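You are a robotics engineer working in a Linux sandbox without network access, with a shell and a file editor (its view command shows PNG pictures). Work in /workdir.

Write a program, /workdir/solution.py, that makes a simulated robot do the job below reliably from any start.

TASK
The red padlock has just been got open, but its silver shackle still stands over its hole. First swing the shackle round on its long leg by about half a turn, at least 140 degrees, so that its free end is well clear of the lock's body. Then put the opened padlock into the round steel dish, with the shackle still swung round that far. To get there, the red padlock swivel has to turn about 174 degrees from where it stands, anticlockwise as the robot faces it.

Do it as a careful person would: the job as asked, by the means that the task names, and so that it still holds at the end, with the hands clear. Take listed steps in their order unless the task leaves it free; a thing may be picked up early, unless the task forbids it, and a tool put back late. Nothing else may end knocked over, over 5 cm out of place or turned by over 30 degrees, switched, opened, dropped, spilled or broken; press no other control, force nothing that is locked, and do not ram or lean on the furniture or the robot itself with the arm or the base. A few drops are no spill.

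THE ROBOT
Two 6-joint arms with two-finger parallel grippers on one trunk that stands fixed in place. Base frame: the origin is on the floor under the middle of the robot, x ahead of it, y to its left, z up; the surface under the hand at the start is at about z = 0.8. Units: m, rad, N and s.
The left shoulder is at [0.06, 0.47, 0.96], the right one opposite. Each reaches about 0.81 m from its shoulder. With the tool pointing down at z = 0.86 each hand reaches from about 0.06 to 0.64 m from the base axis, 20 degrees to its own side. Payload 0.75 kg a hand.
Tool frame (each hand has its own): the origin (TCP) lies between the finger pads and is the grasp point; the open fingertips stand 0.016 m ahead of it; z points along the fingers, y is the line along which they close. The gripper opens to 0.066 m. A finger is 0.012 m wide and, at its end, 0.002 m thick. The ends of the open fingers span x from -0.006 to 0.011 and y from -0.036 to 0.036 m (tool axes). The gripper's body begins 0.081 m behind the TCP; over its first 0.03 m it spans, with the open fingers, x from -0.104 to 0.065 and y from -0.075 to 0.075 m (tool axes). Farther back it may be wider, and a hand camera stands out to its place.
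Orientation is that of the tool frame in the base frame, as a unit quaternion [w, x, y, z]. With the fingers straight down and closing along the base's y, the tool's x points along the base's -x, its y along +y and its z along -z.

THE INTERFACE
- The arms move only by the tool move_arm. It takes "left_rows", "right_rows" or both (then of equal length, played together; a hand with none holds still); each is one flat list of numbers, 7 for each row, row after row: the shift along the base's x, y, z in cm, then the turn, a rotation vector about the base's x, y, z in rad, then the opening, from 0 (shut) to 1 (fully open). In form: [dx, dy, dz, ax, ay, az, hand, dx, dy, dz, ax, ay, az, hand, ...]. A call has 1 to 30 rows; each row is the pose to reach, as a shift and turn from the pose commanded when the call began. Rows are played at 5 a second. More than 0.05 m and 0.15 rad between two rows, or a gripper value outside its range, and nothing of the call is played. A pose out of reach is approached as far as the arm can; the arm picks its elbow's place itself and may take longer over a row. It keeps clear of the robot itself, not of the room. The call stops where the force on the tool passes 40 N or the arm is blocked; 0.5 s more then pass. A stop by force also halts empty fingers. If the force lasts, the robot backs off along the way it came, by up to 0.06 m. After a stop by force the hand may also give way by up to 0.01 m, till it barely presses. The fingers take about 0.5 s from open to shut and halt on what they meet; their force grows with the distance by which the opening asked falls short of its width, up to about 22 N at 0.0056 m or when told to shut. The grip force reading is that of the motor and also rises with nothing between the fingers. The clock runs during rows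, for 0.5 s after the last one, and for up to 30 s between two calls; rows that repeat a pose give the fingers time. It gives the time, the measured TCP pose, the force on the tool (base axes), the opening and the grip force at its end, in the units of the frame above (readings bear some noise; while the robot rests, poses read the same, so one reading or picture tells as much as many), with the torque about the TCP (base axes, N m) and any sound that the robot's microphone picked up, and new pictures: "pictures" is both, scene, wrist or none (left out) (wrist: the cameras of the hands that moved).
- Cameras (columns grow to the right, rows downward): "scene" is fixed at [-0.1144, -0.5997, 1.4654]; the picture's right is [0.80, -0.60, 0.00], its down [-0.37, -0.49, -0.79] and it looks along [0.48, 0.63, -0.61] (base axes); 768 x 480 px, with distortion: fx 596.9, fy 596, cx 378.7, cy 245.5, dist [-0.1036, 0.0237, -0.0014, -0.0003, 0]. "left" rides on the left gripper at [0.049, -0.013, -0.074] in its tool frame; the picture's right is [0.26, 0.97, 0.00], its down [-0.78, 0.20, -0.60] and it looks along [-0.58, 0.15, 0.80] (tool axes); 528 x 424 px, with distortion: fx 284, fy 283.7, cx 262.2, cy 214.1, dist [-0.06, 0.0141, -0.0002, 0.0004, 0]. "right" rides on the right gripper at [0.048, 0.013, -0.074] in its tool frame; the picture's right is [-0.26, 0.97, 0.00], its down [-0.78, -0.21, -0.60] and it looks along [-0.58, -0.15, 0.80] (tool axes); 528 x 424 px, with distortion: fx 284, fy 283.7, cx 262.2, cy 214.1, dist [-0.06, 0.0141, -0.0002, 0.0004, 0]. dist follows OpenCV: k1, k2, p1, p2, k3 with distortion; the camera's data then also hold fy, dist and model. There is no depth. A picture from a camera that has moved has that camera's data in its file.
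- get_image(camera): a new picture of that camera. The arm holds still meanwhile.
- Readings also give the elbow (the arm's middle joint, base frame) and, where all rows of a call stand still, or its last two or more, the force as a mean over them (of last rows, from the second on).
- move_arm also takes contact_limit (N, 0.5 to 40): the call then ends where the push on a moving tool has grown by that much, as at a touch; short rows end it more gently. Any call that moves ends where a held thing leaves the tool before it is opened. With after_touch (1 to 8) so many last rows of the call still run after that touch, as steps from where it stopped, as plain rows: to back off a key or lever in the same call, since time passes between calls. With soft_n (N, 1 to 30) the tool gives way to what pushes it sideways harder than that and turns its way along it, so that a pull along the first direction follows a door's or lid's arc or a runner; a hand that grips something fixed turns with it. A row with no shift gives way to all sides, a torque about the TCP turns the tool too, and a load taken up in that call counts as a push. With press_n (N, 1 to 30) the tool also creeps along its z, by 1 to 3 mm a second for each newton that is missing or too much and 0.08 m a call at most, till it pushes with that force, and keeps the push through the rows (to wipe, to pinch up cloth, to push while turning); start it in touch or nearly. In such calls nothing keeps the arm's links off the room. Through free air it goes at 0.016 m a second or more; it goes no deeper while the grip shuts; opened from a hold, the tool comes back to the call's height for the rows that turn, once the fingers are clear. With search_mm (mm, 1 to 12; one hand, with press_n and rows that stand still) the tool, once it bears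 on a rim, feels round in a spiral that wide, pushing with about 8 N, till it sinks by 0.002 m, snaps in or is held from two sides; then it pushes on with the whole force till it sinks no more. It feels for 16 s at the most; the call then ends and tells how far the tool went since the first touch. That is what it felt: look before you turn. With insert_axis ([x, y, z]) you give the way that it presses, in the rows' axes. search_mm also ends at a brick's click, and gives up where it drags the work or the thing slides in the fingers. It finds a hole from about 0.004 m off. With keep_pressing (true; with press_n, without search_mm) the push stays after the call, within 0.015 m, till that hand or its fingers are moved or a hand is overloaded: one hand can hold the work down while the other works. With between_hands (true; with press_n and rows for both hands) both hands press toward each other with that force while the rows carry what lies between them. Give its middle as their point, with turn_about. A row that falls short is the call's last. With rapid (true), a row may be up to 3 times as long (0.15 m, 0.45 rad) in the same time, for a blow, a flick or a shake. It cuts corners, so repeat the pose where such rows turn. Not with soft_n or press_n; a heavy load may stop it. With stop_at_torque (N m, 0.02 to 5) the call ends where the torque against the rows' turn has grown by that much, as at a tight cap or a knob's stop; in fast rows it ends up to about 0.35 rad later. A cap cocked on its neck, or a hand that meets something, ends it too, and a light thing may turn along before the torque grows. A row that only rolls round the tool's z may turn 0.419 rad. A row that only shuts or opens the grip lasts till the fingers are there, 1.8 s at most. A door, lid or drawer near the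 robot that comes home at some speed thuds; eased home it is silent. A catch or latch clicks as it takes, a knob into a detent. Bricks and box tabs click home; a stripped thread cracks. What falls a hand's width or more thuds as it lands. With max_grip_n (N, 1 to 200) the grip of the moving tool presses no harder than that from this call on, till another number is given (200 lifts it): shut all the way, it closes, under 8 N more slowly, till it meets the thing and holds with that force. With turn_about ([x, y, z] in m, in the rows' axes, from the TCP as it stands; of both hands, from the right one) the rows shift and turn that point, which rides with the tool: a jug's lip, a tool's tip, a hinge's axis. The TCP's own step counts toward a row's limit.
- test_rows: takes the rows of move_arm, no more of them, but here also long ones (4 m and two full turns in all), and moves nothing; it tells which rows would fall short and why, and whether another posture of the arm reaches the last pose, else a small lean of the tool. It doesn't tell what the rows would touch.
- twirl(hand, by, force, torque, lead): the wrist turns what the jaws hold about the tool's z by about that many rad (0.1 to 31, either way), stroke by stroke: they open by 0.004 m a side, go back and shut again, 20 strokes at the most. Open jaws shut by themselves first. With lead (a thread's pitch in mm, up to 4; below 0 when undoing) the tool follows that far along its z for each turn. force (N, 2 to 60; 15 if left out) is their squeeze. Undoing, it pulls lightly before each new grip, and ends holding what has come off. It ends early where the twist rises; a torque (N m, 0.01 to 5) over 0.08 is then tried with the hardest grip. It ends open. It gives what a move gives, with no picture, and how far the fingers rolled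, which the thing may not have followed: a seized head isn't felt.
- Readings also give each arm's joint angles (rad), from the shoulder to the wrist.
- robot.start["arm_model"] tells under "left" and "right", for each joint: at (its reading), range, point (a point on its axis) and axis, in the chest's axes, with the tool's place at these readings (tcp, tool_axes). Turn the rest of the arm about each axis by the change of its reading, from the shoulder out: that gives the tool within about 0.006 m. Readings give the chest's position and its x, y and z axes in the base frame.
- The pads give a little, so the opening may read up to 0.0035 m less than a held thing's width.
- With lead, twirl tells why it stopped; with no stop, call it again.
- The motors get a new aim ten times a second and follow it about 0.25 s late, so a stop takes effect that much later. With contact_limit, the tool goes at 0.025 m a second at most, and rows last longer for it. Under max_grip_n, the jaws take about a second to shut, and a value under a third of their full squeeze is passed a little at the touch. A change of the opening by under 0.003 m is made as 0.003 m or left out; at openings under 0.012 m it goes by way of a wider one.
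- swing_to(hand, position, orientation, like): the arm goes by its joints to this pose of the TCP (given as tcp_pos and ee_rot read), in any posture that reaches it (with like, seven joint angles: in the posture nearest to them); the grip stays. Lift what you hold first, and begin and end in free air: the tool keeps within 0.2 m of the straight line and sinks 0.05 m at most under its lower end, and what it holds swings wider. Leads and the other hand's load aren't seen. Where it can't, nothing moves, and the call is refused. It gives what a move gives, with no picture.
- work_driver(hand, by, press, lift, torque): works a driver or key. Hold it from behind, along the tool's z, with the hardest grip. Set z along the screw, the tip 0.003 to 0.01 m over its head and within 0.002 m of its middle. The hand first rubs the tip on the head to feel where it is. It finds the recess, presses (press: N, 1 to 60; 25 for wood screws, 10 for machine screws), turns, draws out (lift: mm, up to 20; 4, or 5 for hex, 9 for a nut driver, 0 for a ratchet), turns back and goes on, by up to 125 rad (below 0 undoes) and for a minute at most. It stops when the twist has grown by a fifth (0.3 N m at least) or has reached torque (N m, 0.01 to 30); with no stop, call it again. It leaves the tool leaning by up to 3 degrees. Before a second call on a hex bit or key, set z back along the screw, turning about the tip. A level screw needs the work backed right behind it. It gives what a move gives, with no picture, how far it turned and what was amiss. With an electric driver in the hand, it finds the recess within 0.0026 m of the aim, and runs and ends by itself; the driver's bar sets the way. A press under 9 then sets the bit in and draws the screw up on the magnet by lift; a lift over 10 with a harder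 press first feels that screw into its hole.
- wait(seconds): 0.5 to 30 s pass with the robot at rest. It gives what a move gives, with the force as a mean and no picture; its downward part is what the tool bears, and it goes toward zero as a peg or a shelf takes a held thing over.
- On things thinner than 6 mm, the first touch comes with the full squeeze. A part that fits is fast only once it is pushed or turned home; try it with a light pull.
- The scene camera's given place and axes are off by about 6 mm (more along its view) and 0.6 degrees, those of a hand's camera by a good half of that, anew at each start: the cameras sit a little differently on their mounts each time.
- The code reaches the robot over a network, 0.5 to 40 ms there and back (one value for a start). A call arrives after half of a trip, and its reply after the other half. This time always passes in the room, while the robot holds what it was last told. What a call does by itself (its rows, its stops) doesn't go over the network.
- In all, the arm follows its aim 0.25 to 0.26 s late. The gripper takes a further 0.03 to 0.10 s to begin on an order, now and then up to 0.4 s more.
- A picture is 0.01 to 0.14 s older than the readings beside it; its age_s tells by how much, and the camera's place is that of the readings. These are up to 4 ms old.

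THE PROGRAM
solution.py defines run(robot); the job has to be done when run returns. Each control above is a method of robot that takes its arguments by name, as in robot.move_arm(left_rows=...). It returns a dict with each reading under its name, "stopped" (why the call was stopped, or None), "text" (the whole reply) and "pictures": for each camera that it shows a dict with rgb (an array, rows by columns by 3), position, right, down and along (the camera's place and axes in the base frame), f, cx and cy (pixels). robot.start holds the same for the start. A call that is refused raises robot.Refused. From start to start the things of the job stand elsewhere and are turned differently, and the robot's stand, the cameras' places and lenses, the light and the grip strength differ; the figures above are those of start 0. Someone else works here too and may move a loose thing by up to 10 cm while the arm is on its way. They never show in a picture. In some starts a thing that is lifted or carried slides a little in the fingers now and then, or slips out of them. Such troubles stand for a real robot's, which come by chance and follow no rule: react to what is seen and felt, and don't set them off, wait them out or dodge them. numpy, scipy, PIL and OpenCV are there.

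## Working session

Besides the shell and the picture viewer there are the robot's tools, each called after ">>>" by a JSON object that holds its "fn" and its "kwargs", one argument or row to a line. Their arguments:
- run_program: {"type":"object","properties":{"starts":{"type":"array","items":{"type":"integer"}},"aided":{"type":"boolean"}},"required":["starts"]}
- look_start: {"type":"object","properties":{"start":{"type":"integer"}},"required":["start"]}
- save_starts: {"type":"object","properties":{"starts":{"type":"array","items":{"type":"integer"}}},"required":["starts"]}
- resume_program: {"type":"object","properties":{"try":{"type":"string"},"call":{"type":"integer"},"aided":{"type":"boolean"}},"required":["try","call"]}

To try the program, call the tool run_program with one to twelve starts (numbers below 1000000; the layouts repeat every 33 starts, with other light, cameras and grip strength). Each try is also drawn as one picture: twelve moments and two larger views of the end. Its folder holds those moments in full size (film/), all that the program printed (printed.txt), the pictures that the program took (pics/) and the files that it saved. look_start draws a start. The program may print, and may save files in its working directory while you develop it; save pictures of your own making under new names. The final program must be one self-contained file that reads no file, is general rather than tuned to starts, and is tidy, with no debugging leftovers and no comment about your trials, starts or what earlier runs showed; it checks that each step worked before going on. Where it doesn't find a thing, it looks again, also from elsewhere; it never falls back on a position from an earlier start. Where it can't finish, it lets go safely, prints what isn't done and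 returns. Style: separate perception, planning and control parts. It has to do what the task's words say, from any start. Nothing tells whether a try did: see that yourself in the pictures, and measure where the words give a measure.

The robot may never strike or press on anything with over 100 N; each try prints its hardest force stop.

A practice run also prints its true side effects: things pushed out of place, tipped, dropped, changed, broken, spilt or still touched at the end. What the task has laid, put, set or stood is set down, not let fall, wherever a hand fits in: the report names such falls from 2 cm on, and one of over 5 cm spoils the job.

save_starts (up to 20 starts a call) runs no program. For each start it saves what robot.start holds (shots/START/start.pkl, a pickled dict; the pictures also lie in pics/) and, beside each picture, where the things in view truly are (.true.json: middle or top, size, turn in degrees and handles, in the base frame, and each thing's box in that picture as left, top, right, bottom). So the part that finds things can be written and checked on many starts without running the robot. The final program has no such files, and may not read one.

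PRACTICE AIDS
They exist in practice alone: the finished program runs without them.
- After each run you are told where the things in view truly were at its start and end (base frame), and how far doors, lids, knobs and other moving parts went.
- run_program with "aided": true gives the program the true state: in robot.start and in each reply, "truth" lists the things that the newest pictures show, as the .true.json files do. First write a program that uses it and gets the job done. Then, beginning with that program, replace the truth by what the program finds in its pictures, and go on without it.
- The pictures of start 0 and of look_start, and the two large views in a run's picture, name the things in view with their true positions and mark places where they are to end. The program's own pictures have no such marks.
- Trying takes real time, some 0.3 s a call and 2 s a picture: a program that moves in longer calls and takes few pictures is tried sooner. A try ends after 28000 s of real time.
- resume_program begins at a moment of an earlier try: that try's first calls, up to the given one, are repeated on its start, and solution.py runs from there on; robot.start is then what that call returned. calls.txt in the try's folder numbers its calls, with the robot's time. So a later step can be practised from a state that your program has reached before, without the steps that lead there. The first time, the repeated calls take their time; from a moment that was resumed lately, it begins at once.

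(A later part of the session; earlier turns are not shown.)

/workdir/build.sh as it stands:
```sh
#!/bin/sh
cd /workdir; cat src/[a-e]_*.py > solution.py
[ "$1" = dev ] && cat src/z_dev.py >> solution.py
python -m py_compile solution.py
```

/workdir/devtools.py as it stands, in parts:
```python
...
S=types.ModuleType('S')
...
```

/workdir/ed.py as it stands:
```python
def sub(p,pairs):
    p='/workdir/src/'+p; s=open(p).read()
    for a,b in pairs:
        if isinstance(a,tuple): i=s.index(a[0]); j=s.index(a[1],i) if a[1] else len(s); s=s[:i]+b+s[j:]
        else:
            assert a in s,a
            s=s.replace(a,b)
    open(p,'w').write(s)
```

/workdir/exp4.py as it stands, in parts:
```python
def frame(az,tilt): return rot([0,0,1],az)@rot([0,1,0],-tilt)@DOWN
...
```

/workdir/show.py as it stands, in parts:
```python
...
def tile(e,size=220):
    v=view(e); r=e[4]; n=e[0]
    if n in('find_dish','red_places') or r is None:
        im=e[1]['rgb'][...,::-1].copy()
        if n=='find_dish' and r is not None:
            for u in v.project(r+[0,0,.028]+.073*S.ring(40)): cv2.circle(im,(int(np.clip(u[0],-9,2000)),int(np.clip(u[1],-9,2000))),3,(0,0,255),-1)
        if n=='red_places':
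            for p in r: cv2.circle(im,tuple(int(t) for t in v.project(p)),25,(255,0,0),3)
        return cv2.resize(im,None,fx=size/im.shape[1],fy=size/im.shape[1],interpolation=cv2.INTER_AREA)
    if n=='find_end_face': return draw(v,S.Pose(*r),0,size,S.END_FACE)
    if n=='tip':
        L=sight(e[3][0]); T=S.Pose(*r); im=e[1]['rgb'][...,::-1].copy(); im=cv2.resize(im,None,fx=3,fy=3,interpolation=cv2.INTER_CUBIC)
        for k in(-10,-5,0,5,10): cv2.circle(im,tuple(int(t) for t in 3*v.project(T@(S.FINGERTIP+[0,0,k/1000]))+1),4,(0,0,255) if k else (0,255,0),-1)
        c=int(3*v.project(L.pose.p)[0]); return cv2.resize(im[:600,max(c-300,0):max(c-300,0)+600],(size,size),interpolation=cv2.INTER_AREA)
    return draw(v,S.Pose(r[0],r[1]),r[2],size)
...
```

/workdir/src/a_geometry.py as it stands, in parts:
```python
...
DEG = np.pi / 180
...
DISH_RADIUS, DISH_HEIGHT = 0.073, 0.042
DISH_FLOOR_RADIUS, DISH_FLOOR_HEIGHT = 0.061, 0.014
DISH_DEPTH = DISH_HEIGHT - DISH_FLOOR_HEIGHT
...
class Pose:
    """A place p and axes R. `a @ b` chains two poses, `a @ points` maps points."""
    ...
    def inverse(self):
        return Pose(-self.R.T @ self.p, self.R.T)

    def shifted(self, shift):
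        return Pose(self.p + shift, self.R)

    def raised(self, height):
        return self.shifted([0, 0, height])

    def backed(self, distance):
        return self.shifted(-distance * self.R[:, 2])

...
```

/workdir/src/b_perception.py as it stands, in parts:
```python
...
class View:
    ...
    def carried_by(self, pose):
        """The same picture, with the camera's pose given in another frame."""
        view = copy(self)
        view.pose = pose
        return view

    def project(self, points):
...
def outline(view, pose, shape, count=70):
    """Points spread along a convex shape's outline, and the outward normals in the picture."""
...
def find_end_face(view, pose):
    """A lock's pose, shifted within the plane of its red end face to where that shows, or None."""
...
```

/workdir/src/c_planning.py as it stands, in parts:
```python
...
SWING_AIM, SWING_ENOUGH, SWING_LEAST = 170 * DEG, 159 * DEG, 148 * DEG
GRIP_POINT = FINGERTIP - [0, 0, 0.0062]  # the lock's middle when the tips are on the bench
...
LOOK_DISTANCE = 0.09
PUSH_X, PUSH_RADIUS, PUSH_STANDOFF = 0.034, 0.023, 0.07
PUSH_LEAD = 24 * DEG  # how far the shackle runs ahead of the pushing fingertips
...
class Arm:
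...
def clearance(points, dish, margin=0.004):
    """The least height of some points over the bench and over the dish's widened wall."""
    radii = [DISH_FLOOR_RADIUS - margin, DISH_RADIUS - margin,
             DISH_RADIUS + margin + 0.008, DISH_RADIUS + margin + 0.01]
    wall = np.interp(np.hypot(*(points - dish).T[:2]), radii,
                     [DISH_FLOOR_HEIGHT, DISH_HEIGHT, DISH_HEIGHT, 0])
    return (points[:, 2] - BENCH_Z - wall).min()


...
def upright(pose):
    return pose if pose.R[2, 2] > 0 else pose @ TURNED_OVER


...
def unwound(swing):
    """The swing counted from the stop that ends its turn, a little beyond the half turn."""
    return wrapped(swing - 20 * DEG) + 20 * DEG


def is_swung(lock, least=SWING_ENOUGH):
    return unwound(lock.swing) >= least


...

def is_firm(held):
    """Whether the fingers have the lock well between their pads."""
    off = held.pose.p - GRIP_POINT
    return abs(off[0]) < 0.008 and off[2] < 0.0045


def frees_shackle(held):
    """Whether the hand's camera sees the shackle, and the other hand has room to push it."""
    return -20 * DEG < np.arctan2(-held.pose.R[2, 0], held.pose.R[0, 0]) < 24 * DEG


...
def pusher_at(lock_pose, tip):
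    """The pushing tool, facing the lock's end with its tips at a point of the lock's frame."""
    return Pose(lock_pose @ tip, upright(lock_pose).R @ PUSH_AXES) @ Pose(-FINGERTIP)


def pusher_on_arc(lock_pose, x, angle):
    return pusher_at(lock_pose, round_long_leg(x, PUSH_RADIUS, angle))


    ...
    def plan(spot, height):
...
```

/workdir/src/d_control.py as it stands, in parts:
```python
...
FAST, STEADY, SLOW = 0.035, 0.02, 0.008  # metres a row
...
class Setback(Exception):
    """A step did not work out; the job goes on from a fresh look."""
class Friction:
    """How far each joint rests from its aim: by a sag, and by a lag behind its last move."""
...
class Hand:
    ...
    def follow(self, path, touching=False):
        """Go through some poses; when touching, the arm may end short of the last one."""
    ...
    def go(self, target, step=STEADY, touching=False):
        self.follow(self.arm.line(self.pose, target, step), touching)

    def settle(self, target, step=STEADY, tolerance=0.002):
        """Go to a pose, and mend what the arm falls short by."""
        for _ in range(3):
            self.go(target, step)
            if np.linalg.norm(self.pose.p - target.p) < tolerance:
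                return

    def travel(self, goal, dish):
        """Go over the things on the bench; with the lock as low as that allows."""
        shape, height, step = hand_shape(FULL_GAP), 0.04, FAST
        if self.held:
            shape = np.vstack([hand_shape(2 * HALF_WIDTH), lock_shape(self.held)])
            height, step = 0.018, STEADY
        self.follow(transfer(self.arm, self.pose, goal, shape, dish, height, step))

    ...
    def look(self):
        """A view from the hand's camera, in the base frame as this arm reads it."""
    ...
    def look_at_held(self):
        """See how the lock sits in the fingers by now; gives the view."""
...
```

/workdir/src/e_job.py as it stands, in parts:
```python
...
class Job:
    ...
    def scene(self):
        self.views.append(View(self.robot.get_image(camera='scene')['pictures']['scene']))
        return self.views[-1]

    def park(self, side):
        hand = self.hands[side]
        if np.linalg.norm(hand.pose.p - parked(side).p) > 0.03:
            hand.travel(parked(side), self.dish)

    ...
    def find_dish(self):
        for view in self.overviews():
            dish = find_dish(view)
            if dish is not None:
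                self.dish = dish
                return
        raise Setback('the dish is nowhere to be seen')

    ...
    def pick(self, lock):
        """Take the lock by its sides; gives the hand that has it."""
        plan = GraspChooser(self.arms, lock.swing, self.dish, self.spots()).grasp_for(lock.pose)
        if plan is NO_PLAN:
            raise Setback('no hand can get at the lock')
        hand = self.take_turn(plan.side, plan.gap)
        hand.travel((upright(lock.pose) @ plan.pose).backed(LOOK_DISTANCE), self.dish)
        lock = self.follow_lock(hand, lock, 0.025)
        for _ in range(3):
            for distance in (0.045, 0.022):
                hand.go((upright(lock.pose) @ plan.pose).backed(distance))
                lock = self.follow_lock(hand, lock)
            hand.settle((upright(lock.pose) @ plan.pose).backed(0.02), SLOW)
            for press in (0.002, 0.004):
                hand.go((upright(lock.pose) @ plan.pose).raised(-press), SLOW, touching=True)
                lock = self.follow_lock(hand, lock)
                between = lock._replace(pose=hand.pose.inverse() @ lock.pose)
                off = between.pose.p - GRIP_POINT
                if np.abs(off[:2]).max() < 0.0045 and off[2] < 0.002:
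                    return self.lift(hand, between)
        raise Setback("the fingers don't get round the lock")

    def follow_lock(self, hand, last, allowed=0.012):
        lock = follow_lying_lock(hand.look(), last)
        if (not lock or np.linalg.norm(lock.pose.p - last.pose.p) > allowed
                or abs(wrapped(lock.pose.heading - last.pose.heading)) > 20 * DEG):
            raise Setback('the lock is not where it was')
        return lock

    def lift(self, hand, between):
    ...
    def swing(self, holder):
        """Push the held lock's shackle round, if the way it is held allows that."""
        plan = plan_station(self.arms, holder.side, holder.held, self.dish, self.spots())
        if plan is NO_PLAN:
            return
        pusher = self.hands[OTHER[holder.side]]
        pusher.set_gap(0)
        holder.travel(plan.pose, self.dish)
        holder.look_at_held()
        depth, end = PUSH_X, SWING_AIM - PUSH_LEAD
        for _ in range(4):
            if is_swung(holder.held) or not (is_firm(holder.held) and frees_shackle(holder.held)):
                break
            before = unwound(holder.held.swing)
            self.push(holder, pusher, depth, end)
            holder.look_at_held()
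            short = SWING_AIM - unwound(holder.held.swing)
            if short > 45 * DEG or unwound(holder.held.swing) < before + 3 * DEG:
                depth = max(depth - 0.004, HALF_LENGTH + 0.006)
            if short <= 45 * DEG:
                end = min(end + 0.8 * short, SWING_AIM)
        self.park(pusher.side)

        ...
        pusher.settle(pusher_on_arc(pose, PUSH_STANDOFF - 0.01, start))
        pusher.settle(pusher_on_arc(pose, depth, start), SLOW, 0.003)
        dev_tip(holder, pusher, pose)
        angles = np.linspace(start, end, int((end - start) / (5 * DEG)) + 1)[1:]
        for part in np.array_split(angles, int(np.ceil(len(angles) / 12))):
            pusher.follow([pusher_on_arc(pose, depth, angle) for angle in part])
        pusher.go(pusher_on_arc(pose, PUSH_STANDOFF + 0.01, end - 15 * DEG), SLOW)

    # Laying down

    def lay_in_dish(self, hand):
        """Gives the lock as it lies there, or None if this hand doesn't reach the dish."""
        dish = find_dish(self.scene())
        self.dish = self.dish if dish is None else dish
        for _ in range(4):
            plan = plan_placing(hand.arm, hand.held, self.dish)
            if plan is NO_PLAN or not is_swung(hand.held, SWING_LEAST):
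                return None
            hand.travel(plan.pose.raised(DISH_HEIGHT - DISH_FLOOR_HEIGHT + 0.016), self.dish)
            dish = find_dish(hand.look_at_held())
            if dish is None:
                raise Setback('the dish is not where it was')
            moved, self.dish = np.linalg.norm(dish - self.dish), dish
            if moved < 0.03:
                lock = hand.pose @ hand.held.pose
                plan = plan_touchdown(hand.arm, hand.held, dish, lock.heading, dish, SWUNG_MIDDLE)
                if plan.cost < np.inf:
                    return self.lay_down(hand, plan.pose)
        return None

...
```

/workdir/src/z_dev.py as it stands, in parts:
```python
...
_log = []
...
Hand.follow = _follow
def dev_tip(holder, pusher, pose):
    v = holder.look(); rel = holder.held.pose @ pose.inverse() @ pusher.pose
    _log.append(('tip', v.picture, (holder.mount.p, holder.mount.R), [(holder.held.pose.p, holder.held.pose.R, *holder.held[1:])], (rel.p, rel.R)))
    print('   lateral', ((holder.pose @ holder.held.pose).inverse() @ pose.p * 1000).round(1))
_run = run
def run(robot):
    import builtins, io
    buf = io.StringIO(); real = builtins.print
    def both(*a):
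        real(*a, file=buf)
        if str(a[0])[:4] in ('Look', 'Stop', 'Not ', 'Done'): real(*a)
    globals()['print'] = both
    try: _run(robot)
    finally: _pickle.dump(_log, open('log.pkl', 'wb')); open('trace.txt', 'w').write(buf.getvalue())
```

View /workdir/v/a.png

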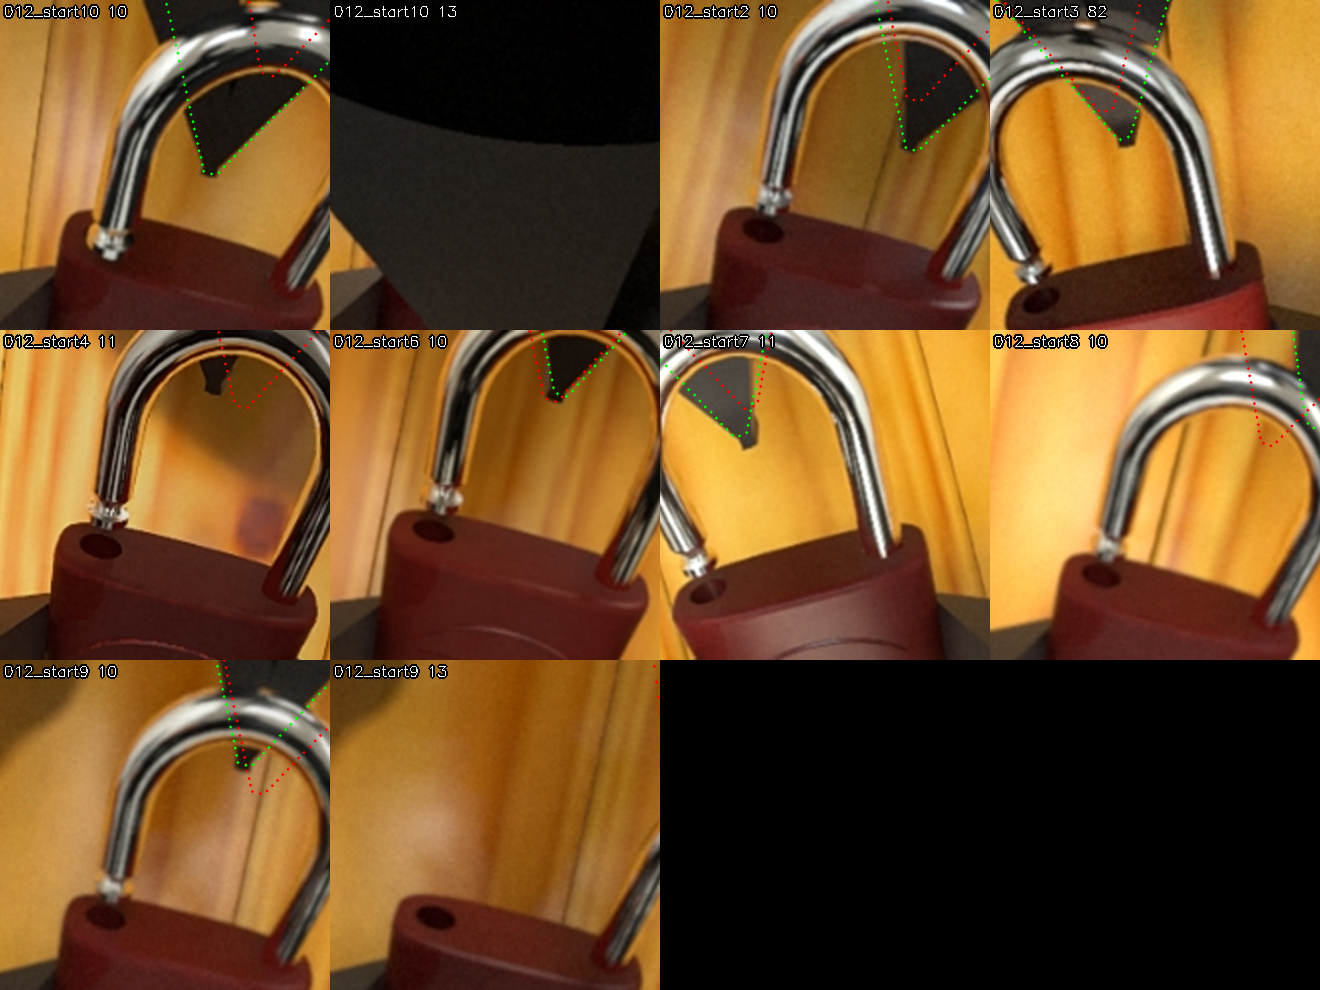

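```bash
cd /workdir; cut -c1-150 runs/012_start3/trace.txt | head -44; echo; grep -n -B6 "slipped" runs/011_start12/trace.txt | cut -c1-160
```

```text
   [0] find_dish: [ 0.379  -0.1823  0.814 ] (0.0s)
   [1] red_places: [array([0.4843, 0.0161, 0.8075])] (0.0s)
   [2] plan_look: cost 0.7 left None p[427.   16.1 912.7] x[-0.87  0.   -0.5 ] z[ 0.5  -0.   -0.87] (0.0s)
2 park/travel right n8 p[ 297. -360. 1074.] err[-2.8  0.1  4.5][ 0.2 -0.1 -0. ] F[11.  7.  6.] gap 0.0659 
6 find_lock/travel left n7 p[421.  20. 906.] err[-6.   4.1 -6.6][ 0.7  0.5 -0.7] F[ 1. -1.  6.] gap 0.0659 
   [2] find_lying_lock: p[492.2   2.5 802.5] x[-1.   -0.04  0.02] z[0.02 0.05 1.  ] phi -3 b 0.84 w 0.89 (0.2s)
   grasp cost 17.5 right 0.064 p[3.2 0.  9.7] x[ 0.82  0.   -0.57] z[-0.57  0.   -0.82]
10 park/travel left n14 p[ 306.  355. 1090.] err[ 5.9 -4.7 19.6][-1.8 -1.8  0.1] F[10. -5.  4.] gap 0.0659 
14 pick/travel right n15 p[434.  -1. 867.] err[ -4.5  -5.7 -20.2][-1.5  0.6  0.7] F[ -6. -11.   3.] gap 0.0659 
   [3] follow_lying_lock: p[490.3 -10.7 799. ] x[-0.99  0.09  0.06] z[ 0.05 -0.06  1.  ] phi 0 b 0.84 w 0.79 (0.1s)
16 advance/pick right n2 p[464. -10. 848.] err[0.6 0.8 1. ][ 0.  -0.1  0.3] F[ -9. -13.   3.] gap 0.0659 
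   [4] follow_lying_lock: p[492.4  -9.2 801.2] x[-0.99  0.09  0.05] z[ 0.04 -0.06  1.  ] phi -1 b 0.76 w 0.83 (0.1s)
17 advance/pick right n2 p[477. -12. 831.] err[-1.  -2.4  0.9][-0.2  0.   0. ] F[-14. -19.   3.] gap 0.0659 
   [5] follow_lying_lock: p[492.9  -9.6 802.2] x[-0.99  0.09  0.05] z[ 0.04 -0.06  1.  ] phi -1 b 0.71 w 0.80 (0.1s)
18 pick/settle right n1 p[480. -12. 829.] err[ 0.9 -1.8 -0.1][ 0.2 -0.1 -0.1] F[-16. -20.   4.] gap 0.0659 
19 pick/settle right n1 p[481. -11. 829.] err[ 1.3 -1.1 -0.2][ 0.2 -0.1 -0.2] F[-12. -21.   3.] gap 0.0659 
20 advance/pick right n3 p[489.  -7. 815.] err[-1.   2.5  4.9][ 0.6 -0.4  0.4] F[-18. -21.   7.] gap 0.0659 
   [6] follow_lying_lock: p[493.4  -9.7 803.2] x[-0.99  0.1   0.07] z[ 0.06 -0.07  1.  ] phi -2 b 0.69 w 0.75 (0.1s)
21 advance/pick right n1 p[490.  -7. 815.] err[-1.2  3.1  6.2][ 0.  -0.6  0.6] F[-12. -15.   6.] gap 0.0659 
   [7] follow_lying_lock: p[493.4  -9.7 803.2] x[-0.99  0.09  0.07] z[ 0.06 -0.07  1.  ] phi -2 b 0.74 w 0.76 (0.1s)
22 advance/pick right n3 p[466. -11. 845.] err[-0.9 -0.8 -6.8][-0.6  0.4 -0.4] F[16. 22. -5.] gap 0.0659 
   [8] follow_lying_lock: p[492.3  -9.3 801.5] x[-0.99  0.09  0.05] z[ 0.05 -0.06  1.  ] phi -1 b 0.77 w 0.83 (0.1s)
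24 advance/pick right n1 p[478.  -7. 832.] err[0.5 2.2 2.3][ 0.3 -0.3  0.3] F[-14. -20.   3.] gap 0.0659 
   [9] follow_lying_lock: p[492.5  -9.4 802.6] x[-0.99  0.1   0.06] z[ 0.05 -0.07  1.  ] phi -2 b 0.77 w 0.81 (0.1s)
24 pick/settle right n1 p[481.  -9. 831.] err[1.9 1.2 1.4][ 0.4 -0.5  0.1] F[-11. -12.   4.] gap 0.0659 
25 pick/settle right n1 p[481. -10. 829.] err[ 1.7  0.1 -0.7][ 0.1 -0.   0.1] F[-15. -21.   2.] gap 0.0659 
27 advance/pick right n3 p[489.  -6. 816.] err[-0.7  4.1  5. ][ 0.5 -0.3  0.3] F[-18. -23.   8.] gap 0.0659 
   [10] follow_lying_lock: p[493.8  -9.3 803. ] x[-0.99  0.09  0.06] z[ 0.06 -0.07  1.  ] phi -2 b 0.69 w 0.76 (0.1s)
28 advance/pick right n1 p[489.  -5. 815.] err[-1.9  4.4  6.2][ 0.1 -0.5  0.9] F[ 8. 18. 13.] gap 0.0659 
   [11] follow_lying_lock: p[493.6  -9.3 802.9] x[-0.99  0.09  0.07] z[ 0.06 -0.07  1.  ] phi -2 b 0.67 w 0.76 (0.1s)
29 advance/pick right n3 p[468. -11. 849.] err[ 0.9 -0.9 -2. ][-0.1 -0.  -0. ] F[17. 22. -6.] gap 0.0659 
   [12] follow_lying_lock: p[492.1  -9.1 801.6] x[-0.99  0.09  0.05] z[ 0.04 -0.06  1.  ] phi -1 b 0.83 w 0.86 (0.1s)
30 advance/pick right n2 p[478.  -8. 827.] err[ 0.3  1.  -2.7][ 0.4 -0.1  0.1] F[-14. -20.   2.] gap 0.0659 
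   [13] follow_lying_lock: p[493.1  -9.6 802.4] x[-0.99  0.09  0.05] z[ 0.05 -0.06  1.  ] phi -1 b 0.73 w 0.78 (0.1s)
31 pick/settle right n1 p[480.  -9. 829.] err[ 0.2  0.9 -0.1][ 0.1 -0.2  0.2] F[-15. -22.   2.] gap 0.0659 
33 advance/pick right n3 p[489.  -8. 815.] err[-1.4  2.   4.7][ 0.  -0.2 -0.1] F[-18. -22.   8.] gap 0.0659 
   [14] follow_lying_lock: p[493.6  -9.4 802.9] x[-0.99  0.09  0.06] z[ 0.05 -0.07  1.  ] phi -2 b 0.69 w 0.75 (0.1s)
34 advance/pick right n1 p[489.  -8. 815.] err[-2.   1.9  6.1][-0.4 -0.6  0.2] F[ 6. 17. 14.] gap 0.0659 
   [15] follow_lying_lock: p[493.8  -9.6 802.9] x[-0.99  0.1   0.06] z[ 0.06 -0.07  1.  ] phi -3 b 0.67 w 0.75 (0.1s)
Looking again, as the fingers don't get round the lock.
37 let_go right n10 p[455.  -8. 886.] err[-2.3  0.1  0.2][-0.2  0.4  0.1] F[13. 20. -5.] gap 0.0659 
   [16] find_dish: [ 0.3791 -0.1821  0.814 ] (0.0s)
   [17] red_places: [array([0.4843, 0.0163, 0.8075])] (0.0s)
   [18] plan_look: cost 0.6 right None p[431.4  -5.6 912.7] x[-0.8  -0.33 -0.5 ] z[ 0.46  0.19 -0.87] (0.0s)

17-14 advance/pick left n2 p[490.  98. 818.] err[-0.6 -0.5  5.2][-0.6 -0.4 -0. ] F[-21.  17.   6.] gap 0.066 
18-   [7] follow_lying_lock: p[489.7  98.2 806.3] x[-1.    0.03  0.03] z[ 0.03 -0.01  1.  ] phi -10 b 0.73 w 1.00 (0.1s)
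19-17 pick/lift left n3 p[491.  99. 834.] err[-0.8  0.3 -3.3][-0.1  0.1 -0. ] F[ -1.   2. -10.] gap 0.037 
20-   [8] find_held_lock: p[ 3.4  0.4 10.6] x[ 0.97 -0.01 -0.26] z[-0.26 -0.   -0.97] phi -11 b 0.63 w 1.00 (0.1s)
21-   [9] plan_station: cost 1.2 None None p[415.4 107.5 858.2] x[-0.01 -0.91  0.42] z[ 0.   -0.42 -0.91] (0.0s)
22-21 swing/travel left n17 p[478. 101. 852.] err[63.1 -6.9 -6.3][ 23.8 -27.4 -71.3] F[ 7. -6.  2.] gap 0.0 stopped in row 4 (left hand): the held thing left th
23:Looking again, as the lock slipped out of the fingers.
--
39-35 advance/pick left n3 p[494.  97. 818.] err[-1.2 -1.2  3.1][-0.2  0.1 -0.3] F[-20.  18.   6.] gap 0.0643 
40-   [15] follow_lying_lock: p[494.3  98.2 806.6] x[-1.    0.05  0.04] z[ 0.04 -0.02  1.  ] phi -14 b 0.83 w 0.99 (0.1s)
41-38 pick/lift left n3 p[493.  98. 832.] err[-0.7  2.3 -5.2][0.8 0.4 0.1] F[ -2.   2. -10.] gap 0.037 
42-   [16] find_held_lock: p[ 1.8  0.5 11. ] x[ 0.97 -0.   -0.26] z[-0.26  0.   -0.97] phi -13 b 0.71 w 0.99 (0.1s)
43-   [17] plan_station: cost 1.2 None None p[415.5 106.2 859.2] x[-0.   -0.91  0.42] z[-0.   -0.42 -0.91] (0.0s)
44-43 swing/travel left n17 p[418. 104. 867.] err[ 3.  -2.7  8.2][ 2.3 -1.7 -2.4] F[-7.  5. -1.] gap 0.0 stopped in row 16 (left hand): the held thing left the 
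45:Looking again, as the lock slipped out of the fingers.
--
122-   [40] find_dish: [ 0.3648 -0.044   0.814 ] (0.0s)
123-161 lay_down/settle left n3 p[349. -44. 853.] err[ -1.9   2.5 -20. ][ 1.5  1.2 -0.8] F[ 12. -22.  -6.] gap 0.037 
124-162 lay_down/settle left n3 p[351. -46. 878.] err[0.6 0.1 5.5][0.5 0.3 0.3] F[ 0.  0. -9.] gap 0.037 
125-164 lay_down/settle left n2 p[350. -46. 873.] err[-0.6  0.3  0.5][-0.  -0.1 -0.7] F[ 16. -28.  -2.] gap 0.037 
126-165 lay_in_dish/lay_down left n3 p[350. -45. 858.] err[-0.3  0.7  5.1][-0.2 -0.2 -0.3] F[ 3. -5.  4.] gap 0.037 
127-166 lay_in_dish/lay_down left n3 p[350. -48. 846.] err[-1.3 -2.2 10.8][-0.9 -0.4 -0. ] F[-10.  18.  -1.] gap 0.0 stopped in row 4 (left hand): the held thin
128:Looking again, as the lock slipped out of the fingers.
```

```bash
cd /workdir; python - <<'EOF'
from ed import sub
sub('e_job.py',[
(("        for _ in range(3):\n            for distance in (0.045, 0.022):","        raise Setback(\"the fingers don't get round"),'''        for attempt in range(3):
            for distance in (0.045, 0.022):
                hand.go((upright(lock.pose) @ plan.pose).backed(distance))
                lock = self.follow_lock(hand, lock)
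            hand.settle((upright(lock.pose) @ plan.pose).backed(0.02), SLOW)
            for press in (0.002, 0.004):
                hand.go((upright(lock.pose) @ plan.pose).raised(-press), SLOW, touching=True)
                lock = self.follow_lock(hand, lock)
                between = lock._replace(pose=hand.pose.inverse() @ lock.pose)
                if is_between_pads(between, 0.001 * attempt + press / 4):
                    return self.lift(hand, between)
'''),
(("        holder.look_at_held()\n        depth, end = PUSH_X","    # Laying down"),'''        view, end = holder.look_at_held(), SWING_AIM - PUSH_LEAD
        for _ in range(4):
            if is_swung(holder.held) or not (is_firm(holder.held) and frees_shackle(holder.held)):
                break
            start = min(unwound(holder.held.swing) - 60 * DEG, -70 * DEG)
            self.push(pusher, self.line_up(holder, view, pusher, start), start, end)
            view = holder.look_at_held()
            short = SWING_AIM - unwound(holder.held.swing)
            if short < 45 * DEG:
                end = min(end + 0.8 * short, SWING_AIM)
        self.park(pusher.side)

    def line_up(self, holder, before, pusher, angle):
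        """Bring the shut fingers beside the shackle; gives the lock's pose as they read it.

        The two arms' readings disagree. The pusher's camera tells in which direction the
        lock lies, and the holder's camera how far the fingertips have come.
        """
        pose = holder.pose @ holder.held.pose
        tip = np.array([PUSH_STANDOFF + 0.005, -pusher.mount.p[1], 0])
        if np.linalg.norm(pusher.pose.p - pose.p) > 0.15:
            pusher.travel(pusher_at(upright(pose), tip).backed(0.04), self.dish)
        for _ in range(2):
            pusher.go(pusher_at(upright(pose), tip))
            view = pusher.look()
            pose = find_end_face(view, pose)
            if not pose:
                raise Setback("the pushing hand doesn't see the lock's end")
        ray = pose.R.T @ (pose.p - view.pose.p) / np.linalg.norm(pose.p - view.pose.p)
        camera = holder.held.pose.inverse() @ holder.mount
        pusher.settle(pusher_on_arc(pose, PUSH_STANDOFF - 0.01, angle))
        for x in (PUSH_X - 0.003, PUSH_X - 0.012):
            pusher.settle(pusher_on_arc(pose, x, angle), SLOW, 0.003)
            shift = find_fingertips(before.carried_by(camera), holder.look().carried_by(camera),
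                                    pose.inverse() @ pusher.pose, ray)
            if shift is not None:
                return pose @ Pose(-shift)
        return pose

    def push(self, pusher, pose, start, end):
        """One stroke of the shut fingers round the long leg; it ends where they are held up."""
        pusher.settle(pusher_on_arc(pose, PUSH_X, start), SLOW, 0.003)
        angles = np.linspace(start, end, int((end - start) / (5 * DEG)) + 1)[1:]
        for part in np.array_split(angles, int(np.ceil(len(angles) / 9))):
            path = [pusher_on_arc(pose, PUSH_X, angle) for angle in part]
            pusher.follow(path)
            if np.linalg.norm(pusher.pose.p - path[-1].p) > 0.01:
                break
        pusher.go(pusher_on_arc(pose, PUSH_STANDOFF + 0.01, part[-1] - 15 * DEG), SLOW)

'''),
("""            hand.travel(plan.pose.raised(DISH_HEIGHT - DISH_FLOOR_HEIGHT + 0.016), self.dish)
            dish = find_dish(hand.look_at_held())
            if dish is None:
""","""            hand.travel(plan.pose.raised(DISH_DEPTH + 0.016), self.dish)
            dish = find_dish(hand.look_at_held(), self.dish, 0.33)
            if dish is None:
                dish = find_dish(self.scene(), self.dish, 0.75)
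            if dish is None:
"""),("if moved < 0.03:","if moved < 0.025:"),
])
sub('c_planning.py',[("PUSH_X, PUSH_RADIUS, PUSH_STANDOFF = 0.034","PUSH_X, PUSH_RADIUS, PUSH_STANDOFF = 0.029"),
("def is_firm(held):",'''def is_between_pads(lock, slack):
    """Whether the open fingers are round a lock that is given in the tool frame."""
    off = lock.pose.p - GRIP_POINT
    return max(abs(off[0]) - 0.004, abs(off[1]) - 0.006, off[2] - 0.0018) < slack


def is_firm(held):'''),
("radii = [DISH_FLOOR_RADIUS - margin,","radii = [DISH_FLOOR_RADIUS - margin - 0.003,")])
s=open('src/z_dev.py').read()
i=s.index('def dev_tip'); j=s.index('_run = run')
s=s[:i]+'''_ft = find_fingertips
def find_fingertips(before, view, tool, ray):
    r = _ft(before, view, tool, ray); print(f'   [{len(_log)}] find_fingertips', None if r is None else (r*1000).round(1))
    _log.append(('tips', view.picture, (view.pose.p, view.pose.R), [(tool.p, tool.R), ray], r)); return r
_moves = []
_le = Friction.learn
def _learn(s, misses, runs, travel, *a):
    h = sys._getframe(1).f_locals['self']; _moves.append((h.side, h.joints, misses, runs, travel, bool(h.held), h.pose.p)); _le(s, misses, runs, travel, *a)
Friction.learn = _learn
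import sys
'''+s[j:]
s=s.replace("finally: _pickle.dump(_log, open('log.pkl', 'wb'));","finally: _pickle.dump(_log, open('log.pkl', 'wb')); _pickle.dump(_moves, open('moves.pkl', 'wb'));")
open('src/z_dev.py','w').write(s)
s=open('show.py').read()
s=s.replace("    if n=='tip':","""    if n=='tips':
        im=cv2.resize(e[1]['rgb'][...,::-1],None,fx=3,fy=3,interpolation=cv2.INTER_CUBIC); T=S.Pose(*e[3][0])
        for sh,col in((np.zeros(3),(0,0,255)),(r,(0,255,0))):
            if sh is None: continue
            for u in v.project(T.shifted(sh)@S.outline(v,T.shifted(sh),S.SHUT_FINGERS,120)[0]): cv2.circle(im,tuple(int(np.clip(t,-9,3000)) for t in 3*u+1),3,col,-1)
        c=int(3*v.project(np.zeros(3))[0]); return cv2.resize(im[:500,max(c-250,0):max(c-250,0)+500],(size,size),interpolation=cv2.INTER_AREA)
    if n=='tip':""").replace("if n in('find_dish','red_places') or r is None:","if n in('find_dish','red_places') or r is None and n!='tips':")
open('show.py','w').write(s)
EOF
./build.sh dev && python t2.py | tail -5
```

```text
28 L(-18   8) D(-10  -1) y  -0 p  -5u 0.8 0.8| m0.95 L( -5 -16) D    -     y  -1 p  12u 0.7 0.8| m1.00 L    -     D( -5  13)|
29 L(  2  -2) D(  2   3) y  -0 p   1d 0.8 0.9| m0.95 L(  4  28) D    -     y   3 p   8u 0.8 1.0| m0.92 L(-31  19) D(-14  14)|
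30 L( -9  -5) D( -8  -7) y  -1 p  -8u 0.8 0.8| m0.97 L( -1  18) D    -     y   5 p  21u 0.8 0.7| m0.93 L(  8  42) D( -4  29)|
31 L(  1 -13) D(  4 -14) y  -2 p  -3u 0.8 1.0| m0.95 L(-11 -22) D    -     y  19 p 122u 0.4 0.3| m0.78 L(-11  16) D(-12  13)|
32 L( -6  -6) D( -3  -3) y   1 p -11u 0.8 0.8| m0.95 L( 11  -7) D    -     y   1 p  11u 0.8 0.9| m0.98 L( -5  -4) D( -3  -1)|
```

>>> {"fn": "run_program", "kwargs": {
  "starts": [8,11,13,15,16,17]
}}

```text
start 8: the program ran to its end; ended at 119 s after 75 calls; force stops 0; side effects: none; picture: runs/013_start8/film.png
truly, at the start (base frame, m): red padlock middle [0.489, 0.05, 0.808], turned -90.0 degrees; steel parts dish middle [0.359, -0.268, 0.821], turned -160.0 degrees; red padlock shackle middle [0.454, 0.051, 0.807], slid to 0.008 (shut 0.0, open 0.008); red padlock key middle [0.507, 0.05, 0.808], turned -90.0 degrees; twenty-two millimetre spanner middle [0.588, -0.189, 0.804], turned -88.0 degrees; blue padlock shackle middle [0.682, 0.079, 0.809], slid to 0.0001 (shut 0.0, open 0.009); blue padlock middle [0.712, 0.092, 0.809], turned -65.0 degrees; blue padlock key middle [0.731, 0.1, 0.809], turned -65.0 degrees
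truly, at the end (base frame, m): red padlock middle [0.359, -0.258, 0.822], turned 66.0 degrees; steel parts dish middle [0.359, -0.268, 0.821], turned -160.0 degrees; red padlock shackle middle [0.381, -0.295, 0.823], slid to 0.008 (shut 0.0, open 0.008); red padlock key middle [0.342, -0.251, 0.822], turned 66.0 degrees; twenty-four millimetre spanner middle [0.596, -0.465, 0.805], turned 91.0 degrees; twenty-two millimetre spanner middle [0.588, -0.189, 0.804], turned -88.0 degrees; vice jaw middle [0.67, 0.47, 0.87], slid to -0.0 (shut 0.0, open 0.08)
truly, parts that move: red padlock shackle slides from 0 (shut) to 8 (open) mm: 8 at the start, 8 to 8 on the way, 8 at the end; blue padlock shackle slides from 0 (shut) to 9 (open) mm: 0.1 at the start, 0.1 to 0.1 on the way, 0.1 at the end; small padlock shackle slides from 0 (shut) to 8 (open) mm: 0.1 at the start, 0.1 to 0.1 on the way, 0.1 at the end; vice jaw slides from 0 (shut) to 80 (open) mm: -0 at the start, -0 to -0 on the way, -0 at the end
Done: the opened padlock lies in the dish.

start 11: the program ran to its end; ended at 133 s after 86 calls; force stops 0; side effects: none; picture: runs/013_start11/film.png
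truly, at the start (base frame, m): red padlock middle [0.489, 0.0, 0.808], turned -91.0 degrees; steel parts dish middle [0.352, -0.219, 0.821], turned 98.0 degrees; red padlock shackle middle [0.454, 0.001, 0.807], slid to 0.008 (shut 0.0, open 0.008); twenty-two millimetre spanner middle [0.588, -0.239, 0.804], turned -88.0 degrees; red padlock key middle [0.507, 0.0, 0.808], turned -91.0 degrees; small padlock shackle middle [0.746, -0.332, 0.844], slid to 0.0001 (shut 0.0, open 0.008); twenty-four millimetre spanner middle [0.596, -0.515, 0.805], turned 91.0 degrees
truly, at the end (base frame, m): red padlock middle [0.344, -0.206, 0.822], turned 92.0 degrees; steel parts dish middle [0.352, -0.219, 0.821], turned 98.0 degrees; red padlock shackle middle [0.381, -0.23, 0.821], slid to 0.008 (shut 0.0, open 0.008); red padlock key middle [0.326, -0.206, 0.822], turned 92.0 degrees; twenty-two millimetre spanner middle [0.588, -0.239, 0.804], turned -88.0 degrees; twenty-four millimetre spanner middle [0.596, -0.515, 0.805], turned 91.0 degrees; vice jaw middle [0.67, 0.42, 0.87], slid to -0.0 (shut 0.0, open 0.08)
truly, parts that move: red padlock shackle slides from 0 (shut) to 8 (open) mm: 8 at the start, 8 to 8 on the way, 8 at the end; small padlock shackle slides from 0 (shut) to 8 (open) mm: 0.1 at the start, 0.1 to 0.1 on the way, 0.1 at the end; vice jaw slides from 0 (shut) to 80 (open) mm: -0 at the start, -0 to -0 on the way, -0 at the end; blue padlock shackle slides from 0 (shut) to 9 (open) mm: 0.1 at the start, 0.1 to 0.1 on the way, 0.1 at the end
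Done: the opened padlock lies in the dish.

start 13: the program ran to its end; ended at 114 s after 77 calls; force stops 0; side effects: none; picture: runs/013_start13/film.png
truly, at the start (base frame, m): red padlock middle [0.439, 0.05, 0.808], turned -91.0 degrees; steel parts dish middle [0.338, -0.131, 0.821], turned 47.0 degrees; red padlock shackle middle [0.404, 0.051, 0.807], slid to 0.008 (shut 0.0, open 0.008); red padlock key middle [0.457, 0.05, 0.808], turned -91.0 degrees; blue padlock shackle middle [0.632, 0.079, 0.809], slid to 0.0001 (shut 0.0, open 0.009); twenty-two millimetre spanner middle [0.538, -0.189, 0.804], turned -88.0 degrees; blue padlock middle [0.662, 0.092, 0.809], turned -65.0 degrees; blue padlock key middle [0.681, 0.1, 0.809], turned -65.0 degrees
truly, at the end (base frame, m): red padlock middle [0.345, -0.128, 0.822], turned -17.0 degrees; steel parts dish middle [0.338, -0.131, 0.821], turned 47.0 degrees; red padlock shackle middle [0.311, -0.155, 0.822], slid to 0.008 (shut 0.0, open 0.008); red padlock key middle [0.351, -0.111, 0.822], turned -17.0 degrees; twenty-four millimetre spanner middle [0.546, -0.465, 0.805], turned 91.0 degrees; twenty-two millimetre spanner middle [0.538, -0.189, 0.804], turned -88.0 degrees; vice jaw middle [0.62, 0.47, 0.87], slid to -0.0 (shut 0.0, open 0.08); vice screw bar middle [0.62, 0.545, 0.846], turned to -0.0 degrees (shut 0.0, open 200.0)
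truly, parts that move: red padlock shackle slides from 0 (shut) to 8 (open) mm: 8 at the start, 8 to 8 on the way, 8 at the end; blue padlock shackle slides from 0 (shut) to 9 (open) mm: 0.1 at the start, 0.1 to 0.1 on the way, 0.1 at the end; small padlock shackle slides from 0 (shut) to 8 (open) mm: 0.1 at the start, 0.1 to 0.1 on the way, 0.1 at the end; vice jaw slides from 0 (shut) to 80 (open) mm: -0 at the start, -0 to -0 on the way, -0 at the end; vice screw bar turns from 0 (shut) to 200 (open) degrees: -0 at the start, -0 to -0 on the way, -0 at the end
Done: the opened padlock lies in the dish.

start 15: the program ran to its end; ended at 118 s after 78 calls; force stops 0; side effects: none; picture: runs/013_start15/film.png
truly, at the start (base frame, m): red padlock middle [0.489, 0.05, 0.808], turned -91.0 degrees; steel parts dish middle [0.396, -0.253, 0.821], turned -27.0 degrees; red padlock shackle middle [0.454, 0.051, 0.807], slid to 0.008 (shut 0.0, open 0.008); red padlock key middle [0.507, 0.05, 0.808], turned -91.0 degrees; twenty-two millimetre spanner middle [0.588, -0.189, 0.804], turned -88.0 degrees; blue padlock shackle middle [0.682, 0.079, 0.809], slid to 0.0001 (shut 0.0, open 0.009); twenty-four millimetre spanner middle [0.596, -0.465, 0.805], turned 91.0 degrees; small padlock shackle middle [0.746, -0.282, 0.844], slid to 0.0001 (shut 0.0, open 0.008); blue padlock middle [0.712, 0.092, 0.809], turned -65.0 degrees; small padlock middle [0.746, -0.282, 0.816], turned 145.0 degrees
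truly, at the end (base frame, m): red padlock middle [0.386, -0.258, 0.822], turned 179.0 degrees; steel parts dish middle [0.396, -0.253, 0.821], turned -27.0 degrees; red padlock key middle [0.386, -0.276, 0.822], turned 179.0 degrees; red padlock shackle middle [0.413, -0.223, 0.821], slid to 0.008 (shut 0.0, open 0.008); twenty-four millimetre spanner middle [0.596, -0.465, 0.805], turned 91.0 degrees; twenty-two millimetre spanner middle [0.588, -0.189, 0.804], turned -88.0 degrees; vice jaw middle [0.67, 0.47, 0.87], slid to -0.0 (shut 0.0, open 0.08)
truly, parts that move: red padlock shackle slides from 0 (shut) to 8 (open) mm: 8 at the start, 8 to 8 on the way, 8 at the end; blue padlock shackle slides from 0 (shut) to 9 (open) mm: 0.1 at the start, 0.1 to 0.1 on the way, 0.1 at the end; small padlock shackle slides from 0 (shut) to 8 (open) mm: 0.1 at the start, 0.1 to 0.1 on the way, 0.1 at the end; vice jaw slides from 0 (shut) to 80 (open) mm: -0 at the start, -0 to -0 on the way, -0 at the end
Done: the opened padlock lies in the dish.

start 16: the program ran to its end; ended at 85 s after 54 calls; force stops 0; side effects: none; picture: runs/013_start16/film.png
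truly, at the start (base frame, m): red padlock middle [0.439, 0.0, 0.808], turned -90.0 degrees; steel parts dish middle [0.343, -0.228, 0.821], turned 21.0 degrees; red padlock shackle middle [0.404, 0.001, 0.807], slid to 0.008 (shut 0.0, open 0.008); red padlock key middle [0.457, 0.0, 0.808], turned -90.0 degrees; twenty-two millimetre spanner middle [0.538, -0.239, 0.804], turned -88.0 degrees; blue padlock shackle middle [0.632, 0.029, 0.809], slid to 0.0001 (shut 0.0, open 0.009)
truly, at the end (base frame, m): red padlock middle [0.331, -0.231, 0.822], turned -178.0 degrees; steel parts dish middle [0.343, -0.228, 0.821], turned 21.0 degrees; red padlock key middle [0.332, -0.249, 0.822], turned -178.0 degrees; red padlock shackle middle [0.355, -0.194, 0.821], slid to 0.008 (shut 0.0, open 0.008); twenty-two millimetre spanner middle [0.538, -0.239, 0.804], turned -88.0 degrees; vice jaw middle [0.62, 0.42, 0.87], slid to -0.0 (shut 0.0, open 0.08); twenty-four millimetre spanner middle [0.546, -0.515, 0.805], turned 91.0 degrees; vice screw bar middle [0.62, 0.495, 0.846], turned to -0.0 degrees (shut 0.0, open 200.0)
truly, parts that move: red padlock shackle slides from 0 (shut) to 8 (open) mm: 8 at the start, 8 to 8 on the way, 8 at the end; blue padlock shackle slides from 0 (shut) to 9 (open) mm: 0.1 at the start, 0.1 to 0.1 on the way, 0.1 at the end; vice jaw slides from 0 (shut) to 80 (open) mm: -0 at the start, -0 to -0 on the way, -0 at the end; vice screw bar turns from 0 (shut) to 200 (open) degrees: -0 at the start, -0 to -0 on the way, -0 at the end; small padlock shackle slides from 0 (shut) to 8 (open) mm: 0.1 at the start, 0.1 to 0.1 on the way, 0.1 at the end
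Done: the opened padlock lies in the dish.

start 17: the program ran to its end; ended at 116 s after 76 calls; force stops 0; side effects: none; picture: runs/013_start17/film.png
truly, at the start (base frame, m): red padlock middle [0.439, 0.0, 0.808], turned -91.0 degrees; steel parts dish middle [0.324, -0.285, 0.821], turned 112.0 degrees; red padlock shackle middle [0.404, 0.001, 0.807], slid to 0.008 (shut 0.0, open 0.008); red padlock key middle [0.457, 0.0, 0.808], turned -91.0 degrees; twenty-two millimetre spanner middle [0.538, -0.239, 0.804], turned -88.0 degrees; small padlock shackle middle [0.696, -0.332, 0.844], slid to 0.0001 (shut 0.0, open 0.008); twenty-four millimetre spanner middle [0.546, -0.515, 0.805], turned 91.0 degrees; small padlock middle [0.696, -0.332, 0.816], turned 145.0 degrees; blue padlock shackle middle [0.632, 0.029, 0.809], slid to 0.0001 (shut 0.0, open 0.009); blue padlock middle [0.662, 0.042, 0.809], turned -65.0 degrees; blue padlock key middle [0.681, 0.05, 0.809], turned -65.0 degrees; seventeen millimetre spanner middle [0.771, -0.243, 0.803], turned -109.0 degrees
truly, at the end (base frame, m): red padlock middle [0.317, -0.292, 0.822], turned 176.0 degrees; steel parts dish middle [0.324, -0.285, 0.821], turned 112.0 degrees; red padlock key middle [0.315, -0.31, 0.822], turned 176.0 degrees; red padlock shackle middle [0.344, -0.258, 0.822], slid to 0.008 (shut 0.0, open 0.008); twenty-two millimetre spanner middle [0.538, -0.239, 0.804], turned -88.0 degrees; vice jaw middle [0.62, 0.42, 0.87], slid to -0.0 (shut 0.0, open 0.08); twenty-four millimetre spanner middle [0.546, -0.515, 0.805], turned 91.0 degrees
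truly, parts that move: red padlock shackle slides from 0 (shut) to 8 (open) mm: 8 at the start, 8 to 8 on the way, 8 at the end; small padlock shackle slides from 0 (shut) to 8 (open) mm: 0.1 at the start, 0.1 to 0.1 on the way, 0.1 at the end; blue padlock shackle slides from 0 (shut) to 9 (open) mm: 0.1 at the start, 0.1 to 0.1 on the way, 0.1 at the end; vice jaw slides from 0 (shut) to 80 (open) mm: -0 at the start, -0 to -0 on the way, -0 at the end
Done: the opened padlock lies in the dish.
```

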